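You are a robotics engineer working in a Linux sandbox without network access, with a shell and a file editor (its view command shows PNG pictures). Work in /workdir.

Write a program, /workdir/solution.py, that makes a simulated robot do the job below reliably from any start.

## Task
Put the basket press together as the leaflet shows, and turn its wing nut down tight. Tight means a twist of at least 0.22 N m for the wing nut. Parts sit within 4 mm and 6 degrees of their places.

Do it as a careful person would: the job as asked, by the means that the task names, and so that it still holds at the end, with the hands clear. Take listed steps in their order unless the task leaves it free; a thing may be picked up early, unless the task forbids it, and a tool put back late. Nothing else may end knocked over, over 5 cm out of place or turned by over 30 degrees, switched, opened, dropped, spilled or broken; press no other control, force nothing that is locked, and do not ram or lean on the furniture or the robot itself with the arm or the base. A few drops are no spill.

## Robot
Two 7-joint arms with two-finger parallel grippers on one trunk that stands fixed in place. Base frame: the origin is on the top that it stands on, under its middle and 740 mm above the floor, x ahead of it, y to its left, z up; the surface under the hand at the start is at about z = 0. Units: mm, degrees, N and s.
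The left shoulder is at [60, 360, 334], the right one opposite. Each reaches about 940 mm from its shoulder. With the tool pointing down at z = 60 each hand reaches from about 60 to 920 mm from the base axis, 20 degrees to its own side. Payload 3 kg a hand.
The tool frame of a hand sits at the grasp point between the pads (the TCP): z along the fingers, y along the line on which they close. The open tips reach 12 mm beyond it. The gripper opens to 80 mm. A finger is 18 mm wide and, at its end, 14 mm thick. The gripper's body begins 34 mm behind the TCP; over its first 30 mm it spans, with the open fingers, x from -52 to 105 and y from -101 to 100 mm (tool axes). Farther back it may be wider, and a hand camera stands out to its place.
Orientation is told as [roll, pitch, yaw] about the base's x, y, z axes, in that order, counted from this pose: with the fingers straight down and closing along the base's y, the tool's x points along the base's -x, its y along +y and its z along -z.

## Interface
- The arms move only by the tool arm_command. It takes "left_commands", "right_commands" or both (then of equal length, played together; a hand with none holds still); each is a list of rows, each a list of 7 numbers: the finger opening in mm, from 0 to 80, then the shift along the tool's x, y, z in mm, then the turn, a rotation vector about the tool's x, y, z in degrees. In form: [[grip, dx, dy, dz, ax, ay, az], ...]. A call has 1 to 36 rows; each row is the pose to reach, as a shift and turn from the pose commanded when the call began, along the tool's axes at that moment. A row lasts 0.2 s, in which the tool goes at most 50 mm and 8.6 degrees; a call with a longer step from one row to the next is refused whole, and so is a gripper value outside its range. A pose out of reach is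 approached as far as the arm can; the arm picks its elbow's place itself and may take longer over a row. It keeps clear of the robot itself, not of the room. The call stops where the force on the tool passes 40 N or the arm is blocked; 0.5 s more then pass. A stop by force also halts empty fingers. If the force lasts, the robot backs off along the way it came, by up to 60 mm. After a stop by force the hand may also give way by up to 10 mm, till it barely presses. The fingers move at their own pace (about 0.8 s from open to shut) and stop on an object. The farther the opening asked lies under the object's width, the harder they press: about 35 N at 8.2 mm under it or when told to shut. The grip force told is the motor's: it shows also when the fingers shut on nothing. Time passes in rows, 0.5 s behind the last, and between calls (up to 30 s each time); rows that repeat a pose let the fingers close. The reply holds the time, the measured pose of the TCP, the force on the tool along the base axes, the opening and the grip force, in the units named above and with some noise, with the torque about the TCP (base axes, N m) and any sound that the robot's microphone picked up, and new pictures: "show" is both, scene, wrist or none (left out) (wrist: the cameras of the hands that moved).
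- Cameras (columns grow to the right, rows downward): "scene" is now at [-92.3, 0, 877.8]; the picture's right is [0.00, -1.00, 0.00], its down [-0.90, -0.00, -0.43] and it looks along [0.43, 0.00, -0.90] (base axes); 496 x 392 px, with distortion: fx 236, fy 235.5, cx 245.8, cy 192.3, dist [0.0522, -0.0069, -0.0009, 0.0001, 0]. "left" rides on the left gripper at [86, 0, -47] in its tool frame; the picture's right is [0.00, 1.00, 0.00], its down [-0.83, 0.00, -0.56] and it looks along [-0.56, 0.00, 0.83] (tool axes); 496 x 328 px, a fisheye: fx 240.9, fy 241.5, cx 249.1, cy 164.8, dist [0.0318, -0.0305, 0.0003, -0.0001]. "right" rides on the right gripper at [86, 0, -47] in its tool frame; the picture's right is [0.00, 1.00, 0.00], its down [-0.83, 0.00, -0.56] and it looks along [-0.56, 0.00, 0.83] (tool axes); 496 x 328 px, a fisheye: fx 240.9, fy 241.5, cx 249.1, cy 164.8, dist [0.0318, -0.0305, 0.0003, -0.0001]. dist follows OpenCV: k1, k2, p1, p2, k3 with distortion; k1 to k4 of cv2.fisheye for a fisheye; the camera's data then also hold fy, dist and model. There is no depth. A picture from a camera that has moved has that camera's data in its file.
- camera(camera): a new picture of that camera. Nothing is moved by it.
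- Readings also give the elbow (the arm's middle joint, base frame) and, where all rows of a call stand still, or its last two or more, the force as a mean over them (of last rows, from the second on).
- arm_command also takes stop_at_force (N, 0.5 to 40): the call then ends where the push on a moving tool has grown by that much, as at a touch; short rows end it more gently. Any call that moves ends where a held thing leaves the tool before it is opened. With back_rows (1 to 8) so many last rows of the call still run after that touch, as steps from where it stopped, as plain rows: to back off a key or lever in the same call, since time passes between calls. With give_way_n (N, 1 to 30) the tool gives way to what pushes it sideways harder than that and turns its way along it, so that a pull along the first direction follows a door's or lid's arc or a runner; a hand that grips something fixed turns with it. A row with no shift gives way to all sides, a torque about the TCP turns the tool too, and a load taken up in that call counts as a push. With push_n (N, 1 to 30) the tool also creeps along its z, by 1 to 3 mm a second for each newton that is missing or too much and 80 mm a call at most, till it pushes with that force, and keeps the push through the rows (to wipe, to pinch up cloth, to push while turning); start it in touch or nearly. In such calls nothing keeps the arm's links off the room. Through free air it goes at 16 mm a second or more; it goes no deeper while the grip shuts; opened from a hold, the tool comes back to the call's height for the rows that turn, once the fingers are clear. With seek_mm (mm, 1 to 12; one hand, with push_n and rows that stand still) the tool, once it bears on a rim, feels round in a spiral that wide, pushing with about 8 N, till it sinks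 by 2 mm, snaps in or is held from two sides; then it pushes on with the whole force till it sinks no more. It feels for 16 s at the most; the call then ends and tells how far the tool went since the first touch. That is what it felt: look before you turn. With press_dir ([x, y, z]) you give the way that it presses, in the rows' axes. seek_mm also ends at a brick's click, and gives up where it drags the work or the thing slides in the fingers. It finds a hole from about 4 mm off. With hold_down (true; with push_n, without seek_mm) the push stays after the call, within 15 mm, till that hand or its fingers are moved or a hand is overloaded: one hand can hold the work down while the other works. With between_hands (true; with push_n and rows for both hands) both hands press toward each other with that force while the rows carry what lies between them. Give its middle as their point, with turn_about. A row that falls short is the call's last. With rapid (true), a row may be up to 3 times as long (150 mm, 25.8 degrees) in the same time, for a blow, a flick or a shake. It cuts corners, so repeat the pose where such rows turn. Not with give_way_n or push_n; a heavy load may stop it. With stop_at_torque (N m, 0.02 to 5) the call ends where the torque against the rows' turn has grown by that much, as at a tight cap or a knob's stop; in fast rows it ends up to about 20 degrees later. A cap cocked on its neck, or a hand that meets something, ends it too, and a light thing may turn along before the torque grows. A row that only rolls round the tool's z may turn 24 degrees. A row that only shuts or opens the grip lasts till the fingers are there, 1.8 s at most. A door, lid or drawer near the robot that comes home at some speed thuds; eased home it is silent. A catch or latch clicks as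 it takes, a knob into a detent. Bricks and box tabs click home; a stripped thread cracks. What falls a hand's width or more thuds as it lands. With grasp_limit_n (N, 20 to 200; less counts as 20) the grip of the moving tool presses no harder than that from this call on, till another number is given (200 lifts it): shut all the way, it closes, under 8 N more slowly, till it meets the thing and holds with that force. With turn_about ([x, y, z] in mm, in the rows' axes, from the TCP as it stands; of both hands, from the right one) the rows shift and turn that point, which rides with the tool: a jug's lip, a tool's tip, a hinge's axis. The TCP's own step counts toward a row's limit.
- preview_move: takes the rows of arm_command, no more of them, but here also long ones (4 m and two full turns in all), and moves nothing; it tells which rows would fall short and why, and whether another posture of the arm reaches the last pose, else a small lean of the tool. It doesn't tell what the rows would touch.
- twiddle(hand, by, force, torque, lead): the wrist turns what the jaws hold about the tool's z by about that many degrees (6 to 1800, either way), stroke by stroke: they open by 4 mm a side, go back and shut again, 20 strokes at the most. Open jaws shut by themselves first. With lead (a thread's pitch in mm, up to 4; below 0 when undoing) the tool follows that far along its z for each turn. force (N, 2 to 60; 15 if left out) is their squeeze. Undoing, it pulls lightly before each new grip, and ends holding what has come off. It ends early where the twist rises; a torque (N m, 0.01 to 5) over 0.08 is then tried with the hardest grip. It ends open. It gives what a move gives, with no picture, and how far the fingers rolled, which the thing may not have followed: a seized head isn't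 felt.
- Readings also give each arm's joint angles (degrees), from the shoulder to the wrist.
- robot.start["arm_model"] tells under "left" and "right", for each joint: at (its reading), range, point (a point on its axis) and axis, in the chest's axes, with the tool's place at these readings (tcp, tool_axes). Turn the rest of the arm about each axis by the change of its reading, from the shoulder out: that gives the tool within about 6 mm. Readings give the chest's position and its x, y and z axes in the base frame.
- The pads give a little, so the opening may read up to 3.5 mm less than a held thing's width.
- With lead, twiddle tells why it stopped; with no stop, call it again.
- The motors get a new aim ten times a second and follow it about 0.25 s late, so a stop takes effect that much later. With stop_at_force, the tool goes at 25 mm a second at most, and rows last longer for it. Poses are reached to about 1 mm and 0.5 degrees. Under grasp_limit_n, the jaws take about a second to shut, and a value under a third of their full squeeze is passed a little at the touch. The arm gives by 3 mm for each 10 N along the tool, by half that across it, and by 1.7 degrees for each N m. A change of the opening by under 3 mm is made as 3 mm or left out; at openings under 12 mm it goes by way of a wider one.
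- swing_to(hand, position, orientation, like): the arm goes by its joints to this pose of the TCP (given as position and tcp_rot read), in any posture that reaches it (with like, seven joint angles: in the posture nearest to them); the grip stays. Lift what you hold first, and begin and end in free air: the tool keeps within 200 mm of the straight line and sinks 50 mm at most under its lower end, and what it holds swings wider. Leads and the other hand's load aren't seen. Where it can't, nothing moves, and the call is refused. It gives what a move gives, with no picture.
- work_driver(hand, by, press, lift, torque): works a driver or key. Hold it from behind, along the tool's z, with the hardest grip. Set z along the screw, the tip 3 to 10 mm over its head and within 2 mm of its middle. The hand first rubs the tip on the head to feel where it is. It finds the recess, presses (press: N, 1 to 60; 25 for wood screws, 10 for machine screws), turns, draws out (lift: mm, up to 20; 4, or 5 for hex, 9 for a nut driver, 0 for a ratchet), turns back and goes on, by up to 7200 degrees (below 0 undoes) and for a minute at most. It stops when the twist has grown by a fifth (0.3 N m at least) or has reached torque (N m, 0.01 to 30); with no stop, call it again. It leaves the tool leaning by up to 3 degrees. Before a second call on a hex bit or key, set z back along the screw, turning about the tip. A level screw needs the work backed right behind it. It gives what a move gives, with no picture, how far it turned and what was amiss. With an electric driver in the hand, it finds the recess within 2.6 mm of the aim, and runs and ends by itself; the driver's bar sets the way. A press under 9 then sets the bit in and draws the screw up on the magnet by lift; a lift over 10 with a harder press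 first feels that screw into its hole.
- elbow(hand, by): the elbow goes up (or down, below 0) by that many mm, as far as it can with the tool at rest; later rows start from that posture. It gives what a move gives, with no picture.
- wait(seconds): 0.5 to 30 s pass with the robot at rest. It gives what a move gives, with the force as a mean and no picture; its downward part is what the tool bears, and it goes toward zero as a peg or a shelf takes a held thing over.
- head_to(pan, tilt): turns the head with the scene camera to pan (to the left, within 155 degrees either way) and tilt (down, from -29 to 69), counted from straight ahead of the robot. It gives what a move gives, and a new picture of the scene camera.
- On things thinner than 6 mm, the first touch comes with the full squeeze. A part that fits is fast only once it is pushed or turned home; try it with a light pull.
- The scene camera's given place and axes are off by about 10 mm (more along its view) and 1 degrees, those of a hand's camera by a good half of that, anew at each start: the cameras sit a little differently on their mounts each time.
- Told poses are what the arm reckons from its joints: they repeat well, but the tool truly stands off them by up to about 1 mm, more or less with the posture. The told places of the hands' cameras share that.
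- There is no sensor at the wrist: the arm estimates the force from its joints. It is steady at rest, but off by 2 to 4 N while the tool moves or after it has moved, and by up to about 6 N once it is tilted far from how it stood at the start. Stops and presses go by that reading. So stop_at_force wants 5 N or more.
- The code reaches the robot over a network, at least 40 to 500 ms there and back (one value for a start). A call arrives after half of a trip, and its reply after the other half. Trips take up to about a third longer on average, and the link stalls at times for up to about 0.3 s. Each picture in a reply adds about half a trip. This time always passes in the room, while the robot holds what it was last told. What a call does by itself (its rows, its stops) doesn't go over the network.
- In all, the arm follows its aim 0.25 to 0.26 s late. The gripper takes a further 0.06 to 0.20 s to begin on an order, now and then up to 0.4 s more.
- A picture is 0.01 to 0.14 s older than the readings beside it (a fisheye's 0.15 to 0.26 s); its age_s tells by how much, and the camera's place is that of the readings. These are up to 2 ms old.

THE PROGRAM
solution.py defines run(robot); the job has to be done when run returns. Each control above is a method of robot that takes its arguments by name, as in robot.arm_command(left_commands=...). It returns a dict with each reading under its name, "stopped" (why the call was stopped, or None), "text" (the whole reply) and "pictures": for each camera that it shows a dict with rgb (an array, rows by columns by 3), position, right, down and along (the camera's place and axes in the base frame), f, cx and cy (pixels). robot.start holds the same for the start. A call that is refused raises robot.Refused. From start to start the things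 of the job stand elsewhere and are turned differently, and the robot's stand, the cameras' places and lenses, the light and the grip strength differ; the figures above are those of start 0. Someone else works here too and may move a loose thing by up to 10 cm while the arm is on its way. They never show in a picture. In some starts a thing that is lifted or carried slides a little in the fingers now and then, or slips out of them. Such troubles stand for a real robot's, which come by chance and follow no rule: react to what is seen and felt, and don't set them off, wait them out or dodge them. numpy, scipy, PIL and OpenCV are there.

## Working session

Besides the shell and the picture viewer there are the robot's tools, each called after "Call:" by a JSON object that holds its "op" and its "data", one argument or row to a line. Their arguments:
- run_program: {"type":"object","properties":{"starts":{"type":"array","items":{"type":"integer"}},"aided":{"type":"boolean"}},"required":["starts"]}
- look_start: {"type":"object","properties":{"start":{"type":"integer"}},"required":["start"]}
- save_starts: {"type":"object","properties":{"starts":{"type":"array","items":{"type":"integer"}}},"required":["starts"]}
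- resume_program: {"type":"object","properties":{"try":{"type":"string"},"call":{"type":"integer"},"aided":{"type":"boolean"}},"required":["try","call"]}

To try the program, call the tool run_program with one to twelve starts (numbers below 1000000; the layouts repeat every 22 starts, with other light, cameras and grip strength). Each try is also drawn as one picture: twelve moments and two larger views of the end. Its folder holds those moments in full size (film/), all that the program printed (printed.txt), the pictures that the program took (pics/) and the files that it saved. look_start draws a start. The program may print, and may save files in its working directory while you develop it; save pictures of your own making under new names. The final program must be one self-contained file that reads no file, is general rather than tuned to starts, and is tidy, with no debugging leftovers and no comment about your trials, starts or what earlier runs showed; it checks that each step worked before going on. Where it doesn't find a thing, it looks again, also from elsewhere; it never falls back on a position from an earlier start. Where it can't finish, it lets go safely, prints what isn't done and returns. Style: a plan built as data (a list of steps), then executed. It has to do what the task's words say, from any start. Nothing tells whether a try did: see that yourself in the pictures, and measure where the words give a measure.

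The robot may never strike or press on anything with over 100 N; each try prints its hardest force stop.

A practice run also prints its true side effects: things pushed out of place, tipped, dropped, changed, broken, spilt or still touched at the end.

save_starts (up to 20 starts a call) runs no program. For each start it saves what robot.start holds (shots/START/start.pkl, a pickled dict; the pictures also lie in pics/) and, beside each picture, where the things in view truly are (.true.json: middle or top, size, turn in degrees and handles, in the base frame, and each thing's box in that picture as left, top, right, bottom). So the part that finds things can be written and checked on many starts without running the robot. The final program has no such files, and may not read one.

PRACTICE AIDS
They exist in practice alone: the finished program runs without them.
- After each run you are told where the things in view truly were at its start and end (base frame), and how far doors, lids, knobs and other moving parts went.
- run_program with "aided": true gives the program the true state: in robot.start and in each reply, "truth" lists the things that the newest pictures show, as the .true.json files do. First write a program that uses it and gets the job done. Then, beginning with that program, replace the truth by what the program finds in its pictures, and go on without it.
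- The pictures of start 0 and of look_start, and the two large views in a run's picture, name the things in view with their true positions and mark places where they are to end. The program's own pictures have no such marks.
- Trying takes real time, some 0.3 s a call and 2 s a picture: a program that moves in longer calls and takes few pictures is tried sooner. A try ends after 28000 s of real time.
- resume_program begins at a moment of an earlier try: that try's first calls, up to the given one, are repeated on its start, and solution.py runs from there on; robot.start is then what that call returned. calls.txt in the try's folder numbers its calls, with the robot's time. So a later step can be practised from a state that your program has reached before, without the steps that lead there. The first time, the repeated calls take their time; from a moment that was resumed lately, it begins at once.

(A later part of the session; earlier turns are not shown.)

Call:
{"op": "run_program", "data": {
  "starts": [5,20,9,2,0,17,3],
  "aided": true
}}

```text
start 5: the program ran to its end; ended at 618 s after 256 calls; force stops 0; side effects: none; picture: runs/022_start5/film.png
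truly, at the start (base frame, mm): basket press middle [323.0, 9.0, 77.0], turned 118.0 degrees; oak stave middle [433.0, 377.0, 53.0], turned -88.0 degrees; oak stave middle [435.0, 319.0, 53.0], turned -88.0 degrees; oak stave middle [438.0, 261.0, 53.0], turned -88.0 degrees; oak stave middle [440.0, 203.0, 53.0], turned -88.0 degrees; oak stave middle [313.0, 373.0, 53.0], turned -88.0 degrees; oak stave middle [315.0, 315.0, 53.0], turned -88.0 degrees; oak stave middle [318.0, 257.0, 53.0], turned -88.0 degrees; oak stave middle [320.0, 199.0, 53.0], turned -88.0 degrees; pressing plate middle [250.0, -409.0, 25.0], turned 5.0 degrees; steel hoop middle [411.0, -227.0, 17.0], turned 123.0 degrees; pressing block middle [465.0, -404.0, 45.0], turned 147.0 degrees; brass collar middle [393.0, -366.0, 15.0], turned 104.0 degrees; wing nut middle [163.0, -225.0, 14.0], turned -151.0 degrees; press leaflet middle [616.0, 8.0, 133.0], turned -90.0 degrees; fittings board middle [332.0, -304.0, 5.0], turned -93.0 degrees
truly, at the end (base frame, mm): basket press middle [323.0, 9.0, 77.0], turned 118.0 degrees; oak stave middle [433.0, 377.0, 53.0], turned -88.0 degrees; oak stave middle [435.0, 319.0, 53.0], turned -88.0 degrees; oak stave middle [438.0, 261.0, 53.0], turned -88.0 degrees; oak stave middle [440.0, 203.0, 53.0], turned -88.0 degrees; oak stave middle [313.0, 373.0, 53.0], turned -88.0 degrees; oak stave middle [315.0, 315.0, 53.0], turned -88.0 degrees; oak stave middle [318.0, 257.0, 53.0], turned -88.0 degrees; oak stave middle [320.0, 199.0, 53.0], turned -88.0 degrees; pressing plate middle [313.0, 5.0, 45.0], turned 18.0 degrees; steel hoop middle [412.0, -227.0, 17.0], turned 123.0 degrees; pressing block middle [314.0, 5.0, 95.0], turned -140.0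 degrees; brass collar middle [314.0, 4.0, 135.0], turned 161.0 degrees; wing nut middle [314.0, 4.0, 153.0], turned 92.0 degrees; gilt-rimmed glass middle [312.0, -585.0, 51.0], turned -90.0 degrees; gilt-rimmed glass middle [312.0, -705.0, 51.0], turned -90.0 degrees
ALL DONE
real 1309s cpu 120s calls 256

start 20: the program ran to its end; ended at 561 s after 252 calls; force stops 1, the hardest at 51 N; side effects: none; picture: runs/022_start20/film.png
truly, at the start (base frame, mm): basket press middle [237.0, -32.0, 77.0], turned -170.0 degrees; oak stave middle [430.0, 317.0, 53.0], turned -90.0 degrees; oak stave middle [430.0, 259.0, 53.0], turned -90.0 degrees; oak stave middle [430.0, 201.0, 53.0], turned -90.0 degrees; oak stave middle [430.0, 143.0, 53.0], turned -90.0 degrees; oak stave middle [310.0, 317.0, 53.0], turned -90.0 degrees; oak stave middle [310.0, 259.0, 53.0], turned -90.0 degrees; oak stave middle [310.0, 201.0, 53.0], turned -90.0 degrees; oak stave middle [310.0, 143.0, 53.0], turned -90.0 degrees; pressing plate middle [213.0, -260.0, 25.0], turned -59.0 degrees; steel hoop middle [385.0, -246.0, 17.0], turned 175.0 degrees; pressing block middle [369.0, -389.0, 45.0], turned -7.0 degrees; brass collar middle [392.0, -474.0, 15.0], turned -82.0 degrees; wing nut middle [196.0, -430.0, 24.0], turned -124.0 degrees; press leaflet middle [605.0, -48.0, 133.0], turned -91.0 degrees; fittings board middle [308.0, -357.0, 5.0], turned -92.0 degrees
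truly, at the end (base frame, mm): basket press middle [336.0, -80.0, 84.0], turned 142.0 degrees; oak stave middle [430.0, 317.0, 53.0], turned -90.0 degrees; oak stave middle [430.0, 259.0, 53.0], turned -90.0 degrees; oak stave middle [430.0, 201.0, 53.0], turned -90.0 degrees; oak stave middle [430.0, 143.0, 53.0], turned -90.0 degrees; oak stave middle [310.0, 317.0, 53.0], turned -90.0 degrees; oak stave middle [310.0, 259.0, 53.0], turned -90.0 degrees; oak stave middle [310.0, 201.0, 53.0], turned -90.0 degrees; oak stave middle [310.0, 143.0, 53.0], turned -90.0 degrees; pressing plate middle [330.0, -91.0, 53.0], turned -83.0 degrees; steel hoop middle [389.0, -253.0, 21.0], turned 171.0 degrees; pressing block middle [331.0, -87.0, 103.0], turned -2.0 degrees; brass collar middle [331.0, -84.0, 143.0], turned -75.0 degrees; wing nut middle [331.0, -82.0, 165.0], turned 151.0 degrees; fittings board middle [308.0, -357.0, 5.0], turned -92.0 degrees; stave board middle [340.0, 230.0, 12.0], turned -90.0 degrees
  !!MOVED basket press [237.0, -32.0, 77.0] -170.0 -> [231.0, -34.0, 78.0] -173.0 by call 196
  !!MOVED basket press [231.0, -34.0, 78.0] -173.0 -> [233.0, -29.0, 77.0] -173.0 by call 201
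  !!MOVED basket press [233.0, -29.0, 77.0] -173.0 -> [244.0, -28.0, 77.0] -172.0 by call 206
  !!MOVED basket press [244.0, -30.0, 79.0] -172.0 -> [241.0, -38.0, 77.0] -174.0 by call 211
Trouble when trying to turn the wing nut down tight: the nut on the spindle is not seen
  !!MOVED basket press [241.0, -38.0, 77.0] -174.0 -> [241.0, -38.0, 107.0] -174.0 by call 231
  !!MOVED basket press [241.0, -38.0, 107.0] -174.0 -> [241.0, -38.0, 127.0] -174.0 by call 233
  !!MOVED basket press [241.0, -38.0, 127.0] -174.0 -> [248.0, -42.0, 130.0] 97.0 by call 234
  !!MOVED basket press [248.0, -42.0, 130.0] 97.0 -> [337.0, -80.0, 84.0] 142.0 by call 236
Trouble when trying to turn the wing nut down tight: stopped (right hand): the force on the tool passed its limit at 51 N (the rea
solution.py:568: RuntimeWarning: Mean of empty slice.
  near = best_views(views, (xs.mean(), ys.mean(), 20))
  ret = ret.dtype.type(ret / rcount)
solution.py:393: RuntimeWarning: invalid value encountered in cast
  u, v = np.rint(self.project(points)).astype(int).T
solution.py:537: RuntimeWarning: Mean of empty slice.
  rest, xs, ys = shift(xs.mean(), ys.mean()) @ rest, xs - xs.mean(), ys - ys.mean()
FAILED ValueError('cannot convert float NaN to integer')
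real 1212s cpu 141s calls 252

start 9: the program ran to its end; ended at 561 s after 345 calls; force stops 0; side effects: none; picture: runs/022_start9/film.png
truly, at the start (base frame, mm): basket press middle [310.0, 3.0, 77.0], turned 172.0 degrees; oak stave middle [430.0, 367.0, 53.0], turned -90.0 degrees; oak stave middle [430.0, 309.0, 53.0], turned -90.0 degrees; oak stave middle [430.0, 251.0, 53.0], turned -90.0 degrees; oak stave middle [430.0, 193.0, 53.0], turned -90.0 degrees; oak stave middle [310.0, 367.0, 53.0], turned -90.0 degrees; oak stave middle [310.0, 309.0, 53.0], turned -90.0 degrees; oak stave middle [310.0, 251.0, 53.0], turned -90.0 degrees; oak stave middle [310.0, 193.0, 53.0], turned -90.0 degrees; pressing plate middle [160.0, -191.0, 20.0], turned -138.0 degrees; steel hoop middle [394.0, -203.0, 17.0], turned -144.0 degrees; pressing block middle [417.0, -464.0, 18.0], turned 0.0 degrees; brass collar middle [359.0, -369.0, 15.0], turned -87.0 degrees; wing nut middle [177.0, -328.0, 14.0], turned -120.0 degrees; press leaflet middle [614.0, -22.0, 133.0], turned -90.0 degrees; stave board middle [340.0, 280.0, 12.0], turned -90.0 degrees
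truly, at the end (base frame, mm): basket press middle [310.0, 3.0, 77.0], turned 172.0 degrees; oak stave middle [430.0, 367.0, 53.0], turned -90.0 degrees; oak stave middle [430.0, 309.0, 53.0], turned -90.0 degrees; oak stave middle [430.0, 251.0, 53.0], turned -90.0 degrees; oak stave middle [430.0, 193.0, 53.0], turned -90.0 degrees; oak stave middle [310.0, 367.0, 53.0], turned -90.0 degrees; oak stave middle [310.0, 309.0, 53.0], turned -90.0 degrees; oak stave middle [310.0, 251.0, 53.0], turned -90.0 degrees; oak stave middle [310.0, 193.0, 53.0], turned -90.0 degrees; pressing plate middle [309.0, -8.0, 45.0], turned -161.0 degrees; steel hoop middle [394.0, -203.0, 17.0], turned -144.0 degrees; pressing block middle [309.0, -7.0, 95.0], turned -69.0 degrees; brass collar middle [309.0, -8.0, 135.0], turned 53.0 degrees; wing nut middle [177.0, -328.0, 14.0], turned -120.0 degrees; gilt-rimmed glass middle [312.0, -585.0, 51.0], turned -90.0 degrees; gilt-rimmed glass middle [312.0, -705.0, 51.0], turned -90.0 degrees
Trouble when trying to put the wing nut on the spindle: the fingers do not get hold of the nut
Trouble when trying to put the wing nut on the spindle: the fingers do not get hold of the nut
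Trouble when trying to put the wing nut on the spindle: the fingers do not get hold of the nut
Trouble when trying to put the wing nut on the spindle: the fingers do not get hold of the nut
Trouble when trying to put the wing nut on the spindle: the fingers do not get hold of the nut
Trouble when trying to put the wing nut on the spindle: the fingers do not get hold of the nut
Trouble when trying to put the wing nut on the spindle: the fingers do not get hold of the nut
NOT DONE put the wing nut on the spindle
real 972s cpu 144s calls 302

start 2: the program ran to its end; ended at 657 s after 288 calls; force stops 0; side effects: none; picture: runs/022_start2/film.png
truly, at the start (base frame, mm): basket press middle [231.0, 47.0, 77.0], turned -151.0 degrees; oak stave middle [429.0, 435.0, 53.0], turned -89.0 degrees; oak stave middle [431.0, 377.0, 53.0], turned -89.0 degrees; oak stave middle [432.0, 319.0, 53.0], turned -89.0 degrees; oak stave middle [434.0, 261.0, 53.0], turned -89.0 degrees; oak stave middle [309.0, 432.0, 53.0], turned -89.0 degrees; oak stave middle [311.0, 374.0, 53.0], turned -89.0 degrees; oak stave middle [312.0, 316.0, 53.0], turned -89.0 degrees; oak stave middle [314.0, 258.0, 53.0], turned -89.0 degrees; pressing plate middle [177.0, -156.0, 21.0], turned 67.0 degrees; steel hoop middle [366.0, -188.0, 17.0], turned -180.0 degrees; pressing block middle [531.0, -244.0, 18.0], turned -90.0 degrees; brass collar middle [357.0, -378.0, 12.0], turned 179.0 degrees; wing nut middle [244.0, -365.0, 24.0], turned 96.0 degrees; stave board middle [342.0, 346.0, 12.0], turned -89.0 degrees; press leaflet middle [606.0, 55.0, 133.0], turned -90.0 degrees
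truly, at the end (base frame, mm): basket press middle [231.0, 47.0, 77.0], turned -151.0 degrees; oak stave middle [429.0, 435.0, 53.0], turned -89.0 degrees; oak stave middle [431.0, 377.0, 53.0], turned -89.0 degrees; oak stave middle [432.0, 319.0, 53.0], turned -89.0 degrees; oak stave middle [434.0, 261.0, 53.0], turned -89.0 degrees; oak stave middle [309.0, 432.0, 53.0], turned -89.0 degrees; oak stave middle [311.0, 374.0, 53.0], turned -89.0 degrees; oak stave middle [312.0, 316.0, 53.0], turned -89.0 degrees; oak stave middle [314.0, 258.0, 53.0], turned -89.0 degrees; pressing plate middle [236.0, 38.0, 45.0], turned 51.0 degrees; steel hoop middle [367.0, -188.0, 17.0], turned -180.0 degrees; pressing block middle [235.0, 38.0, 95.0], turned -136.0 degrees; brass collar middle [236.0, 38.0, 135.0], turned 20.0 degrees; wing nut middle [236.0, 38.0, 153.0], turned 94.0 degrees; gilt-rimmed glass middle [312.0, -655.0, 51.0], turned -90.0 degrees; gilt-rimmed glass middle [312.0, -535.0, 51.0], turned -90.0 degrees
ALL DONE
real 1444s cpu 122s calls 288

start 0: the program ran to its end; ended at 672 s after 335 calls; force stops 0; side effects: none; picture: runs/022_start0/film.png
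truly, at the start (base frame, mm): basket press middle [281.0, -10.0, 77.0], turned 134.0 degrees; oak stave middle [380.0, 367.0, 53.0], turned -90.0 degrees; oak stave middle [380.0, 309.0, 53.0], turned -90.0 degrees; oak stave middle [380.0, 251.0, 53.0], turned -90.0 degrees; oak stave middle [380.0, 193.0, 53.0], turned -90.0 degrees; oak stave middle [260.0, 367.0, 53.0], turned -90.0 degrees; oak stave middle [260.0, 309.0, 53.0], turned -90.0 degrees; oak stave middle [260.0, 251.0, 53.0], turned -90.0 degrees; oak stave middle [260.0, 193.0, 53.0], turned -90.0 degrees; pressing plate middle [185.0, -229.0, 25.0], turned 25.0 degrees; steel hoop middle [347.0, -240.0, 17.0], turned 12.0 degrees; pressing block middle [414.0, -415.0, 45.0], turned 100.0 degrees; brass collar middle [335.0, -427.0, 11.0], turned -177.0 degrees; wing nut middle [181.0, -391.0, 24.0], turned -78.0 degrees; press leaflet middle [562.0, -18.0, 133.0], turned -89.0 degrees; fittings board middle [289.0, -295.0, 5.0], turned -94.0 degrees
truly, at the end (base frame, mm): basket press middle [281.0, -10.0, 77.0], turned 134.0 degrees; oak stave middle [380.0, 367.0, 53.0], turned -90.0 degrees; oak stave middle [380.0, 309.0, 53.0], turned -90.0 degrees; oak stave middle [380.0, 251.0, 53.0], turned -90.0 degrees; oak stave middle [380.0, 193.0, 53.0], turned -90.0 degrees; oak stave middle [260.0, 367.0, 53.0], turned -90.0 degrees; oak stave middle [260.0, 309.0, 53.0], turned -90.0 degrees; oak stave middle [260.0, 251.0, 53.0], turned -90.0 degrees; oak stave middle [260.0, 193.0, 53.0], turned -90.0 degrees; pressing plate middle [273.0, -17.0, 45.0], turned 24.0 degrees; steel hoop middle [347.0, -240.0, 17.0], turned 12.0 degrees; pressing block middle [273.0, -17.0, 95.0],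 turned 174.0 degrees; brass collar middle [274.0, -17.0, 135.0], turned 13.0 degrees; wing nut middle [181.0, -391.0, 24.0], turned -78.0 degrees; gilt-rimmed glass middle [262.0, -585.0, 51.0], turned -90.0 degrees; gilt-rimmed glass middle [262.0, -705.0, 51.0], turned -90.0 degrees
Trouble when trying to put the wing nut on the spindle: the fingers do not get hold of the nut
Trouble when trying to put the wing nut on the spindle: the fingers do not get hold of the nut
Trouble when trying to put the wing nut on the spindle: the fingers do not get hold of the nut
Trouble when trying to put the wing nut on the spindle: the fingers do not get hold of the nut
Trouble when trying to put the wing nut on the spindle: the fingers do not get hold of the nut
Trouble when trying to put the wing nut on the spindle: the fingers do not get hold of the nut
Trouble when trying to put the wing nut on the spindle: the fingers do not get hold of the nut
NOT DONE put the wing nut on the spindle
real 1063s cpu 130s calls 299

start 17: the program ran to its end; ended at 526 s after 324 calls; force stops 0; side effects: none; picture: runs/022_start17/film.png
truly, at the start (base frame, mm): basket press middle [302.0, -13.0, 77.0], turned 140.0 degrees; oak stave middle [439.0, 347.0, 53.0], turned -92.0 degrees; oak stave middle [436.0, 290.0, 53.0], turned -92.0 degrees; oak stave middle [434.0, 232.0, 53.0], turned -92.0 degrees; oak stave middle [432.0, 174.0, 53.0], turned -92.0 degrees; oak stave middle [319.0, 352.0, 53.0], turned -92.0 degrees; oak stave middle [317.0, 294.0, 53.0], turned -92.0 degrees; oak stave middle [314.0, 236.0, 53.0], turned -92.0 degrees; oak stave middle [312.0, 178.0, 53.0], turned -92.0 degrees; pressing plate middle [175.0, -247.0, 21.0], turned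 63.0 degrees; steel hoop middle [374.0, -256.0, 17.0], turned 164.0 degrees; pressing block middle [490.0, -375.0, 45.0], turned 172.0 degrees; brass collar middle [364.0, -427.0, 11.0], turned -105.0 degrees; press leaflet middle [613.0, -33.0, 133.0], turned -91.0 degrees; stave board middle [346.0, 264.0, 12.0], turned -92.0 degrees; fittings board middle [347.0, -296.0, 5.0], turned -87.0 degrees
truly, at the end (base frame, mm): basket press middle [302.0, -13.0, 77.0], turned 140.0 degrees; oak stave middle [439.0, 347.0, 53.0], turned -92.0 degrees; oak stave middle [436.0, 290.0, 53.0], turned -92.0 degrees; oak stave middle [434.0, 232.0, 53.0], turned -92.0 degrees; oak stave middle [432.0, 174.0, 53.0], turned -92.0 degrees; oak stave middle [319.0, 352.0, 53.0], turned -92.0 degrees; oak stave middle [317.0, 294.0, 53.0], turned -92.0 degrees; oak stave middle [314.0, 236.0, 53.0], turned -92.0 degrees; oak stave middle [312.0, 178.0, 53.0], turned -92.0 degrees; pressing plate middle [295.0, -21.0, 45.0], turned 66.0 degrees; steel hoop middle [374.0, -256.0, 17.0], turned 164.0 degrees; pressing block middle [295.0, -21.0, 95.0], turned -138.0 degrees; brass collar middle [295.0, -21.0, 135.0], turned 70.0 degrees; wing nut middle [172.0, -397.0, 14.0], turned -94.0 degrees; gilt-rimmed glass middle [312.0, -585.0, 51.0], turned -90.0 degrees; gilt-rimmed glass middle [312.0, -705.0, 51.0], turned -90.0 degrees
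Trouble when trying to put the wing nut on the spindle: the fingers do not get hold of the nut
Trouble when trying to put the wing nut on the spindle: the fingers do not get hold of the nut
Trouble when trying to put the wing nut on the spindle: the fingers do not get hold of the nut
Trouble when trying to put the wing nut on the spindle: the fingers do not get hold of the nut
Trouble when trying to put the wing nut on the spindle: the fingers do not get hold of the nut
Trouble when trying to put the wing nut on the spindle: the fingers do not get hold of the nut
Trouble when trying to put the wing nut on the spindle: the fingers do not get hold of the nut
NOT DONE put the wing nut on the spindle
real 929s cpu 130s calls 282

start 3: the program ran to its end; ended at 304 s after 178 calls; force stops 0; side effects: none; picture: runs/022_start3/film.png
truly, at the start (base frame, mm): basket press middle [262.0, -131.0, 77.0], turned -94.0 degrees; oak stave middle [432.0, 283.0, 53.0], turned -92.0 degrees; oak stave middle [431.0, 225.0, 53.0], turned -92.0 degrees; oak stave middle [429.0, 167.0, 53.0], turned -92.0 degrees; oak stave middle [428.0, 109.0, 53.0], turned -92.0 degrees; oak stave middle [312.0, 286.0, 53.0], turned -92.0 degrees; oak stave middle [311.0, 228.0, 53.0], turned -92.0 degrees; oak stave middle [309.0, 170.0, 53.0], turned -92.0 degrees; oak stave middle [308.0, 113.0, 53.0], turned -92.0 degrees; pressing plate middle [240.0, -397.0, 25.0], turned -17.0 degrees; steel hoop middle [400.0, -329.0, 17.0], turned 68.0 degrees; pressing block middle [455.0, -499.0, 45.0], turned 148.0 degrees; brass collar middle [389.0, -449.0, 15.0], turned 74.0 degrees; wing nut middle [167.0, -496.0, 14.0], turned 129.0 degrees; press leaflet middle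 [606.0, -112.0, 133.0], turned -90.0 degrees; fittings board middle [340.0, -400.0, 5.0], turned -90.0 degrees
truly, at the end (base frame, mm): basket press middle [262.0, -131.0, 77.0], turned -94.0 degrees; oak stave middle [432.0, 283.0, 53.0], turned -92.0 degrees; oak stave middle [431.0, 225.0, 53.0], turned -92.0 degrees; oak stave middle [429.0, 167.0, 53.0], turned -92.0 degrees; oak stave middle [428.0, 109.0, 53.0], turned -92.0 degrees; oak stave middle [312.0, 286.0, 53.0], turned -92.0 degrees; oak stave middle [311.0, 228.0, 53.0], turned -92.0 degrees; oak stave middle [309.0, 170.0, 53.0], turned -92.0 degrees; oak stave middle [308.0, 113.0, 53.0], turned -92.0 degrees; pressing plate middle [240.0, -397.0, 25.0], turned -17.0 degrees; steel hoop middle [400.0, -329.0, 17.0], turned 68.0 degrees; pressing block middle [455.0, -499.0, 45.0], turned 148.0 degrees; brass collar middle [389.0, -449.0, 15.0], turned 74.0 degrees; wing nut middle [167.0, -496.0, 14.0], turned 129.0 degrees; gilt-rimmed glass middle [312.0, -685.0, 51.0], turned -90.0 degrees; gilt-rimmed glass middle [312.0, -805.0, 51.0], turned -90.0 degrees
Trouble when trying to put the plate on the spindle: there is no way to take the plate
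Trouble when trying to put the plate on the spindle: there is no way to take the plate
Trouble when trying to put the plate on the spindle: there is no way to take the plate
Trouble when trying to put the plate on the spindle: there is no way to take the plate
Trouble when trying to put the plate on the spindle: there is no way to take the plate
Trouble when trying to put the plate on the spindle: there is no way to take the plate
Trouble when trying to put the plate on the spindle: there is no way to take the plate
NOT DONE put the plate on the spindle
real 610s cpu 120s calls 142
```

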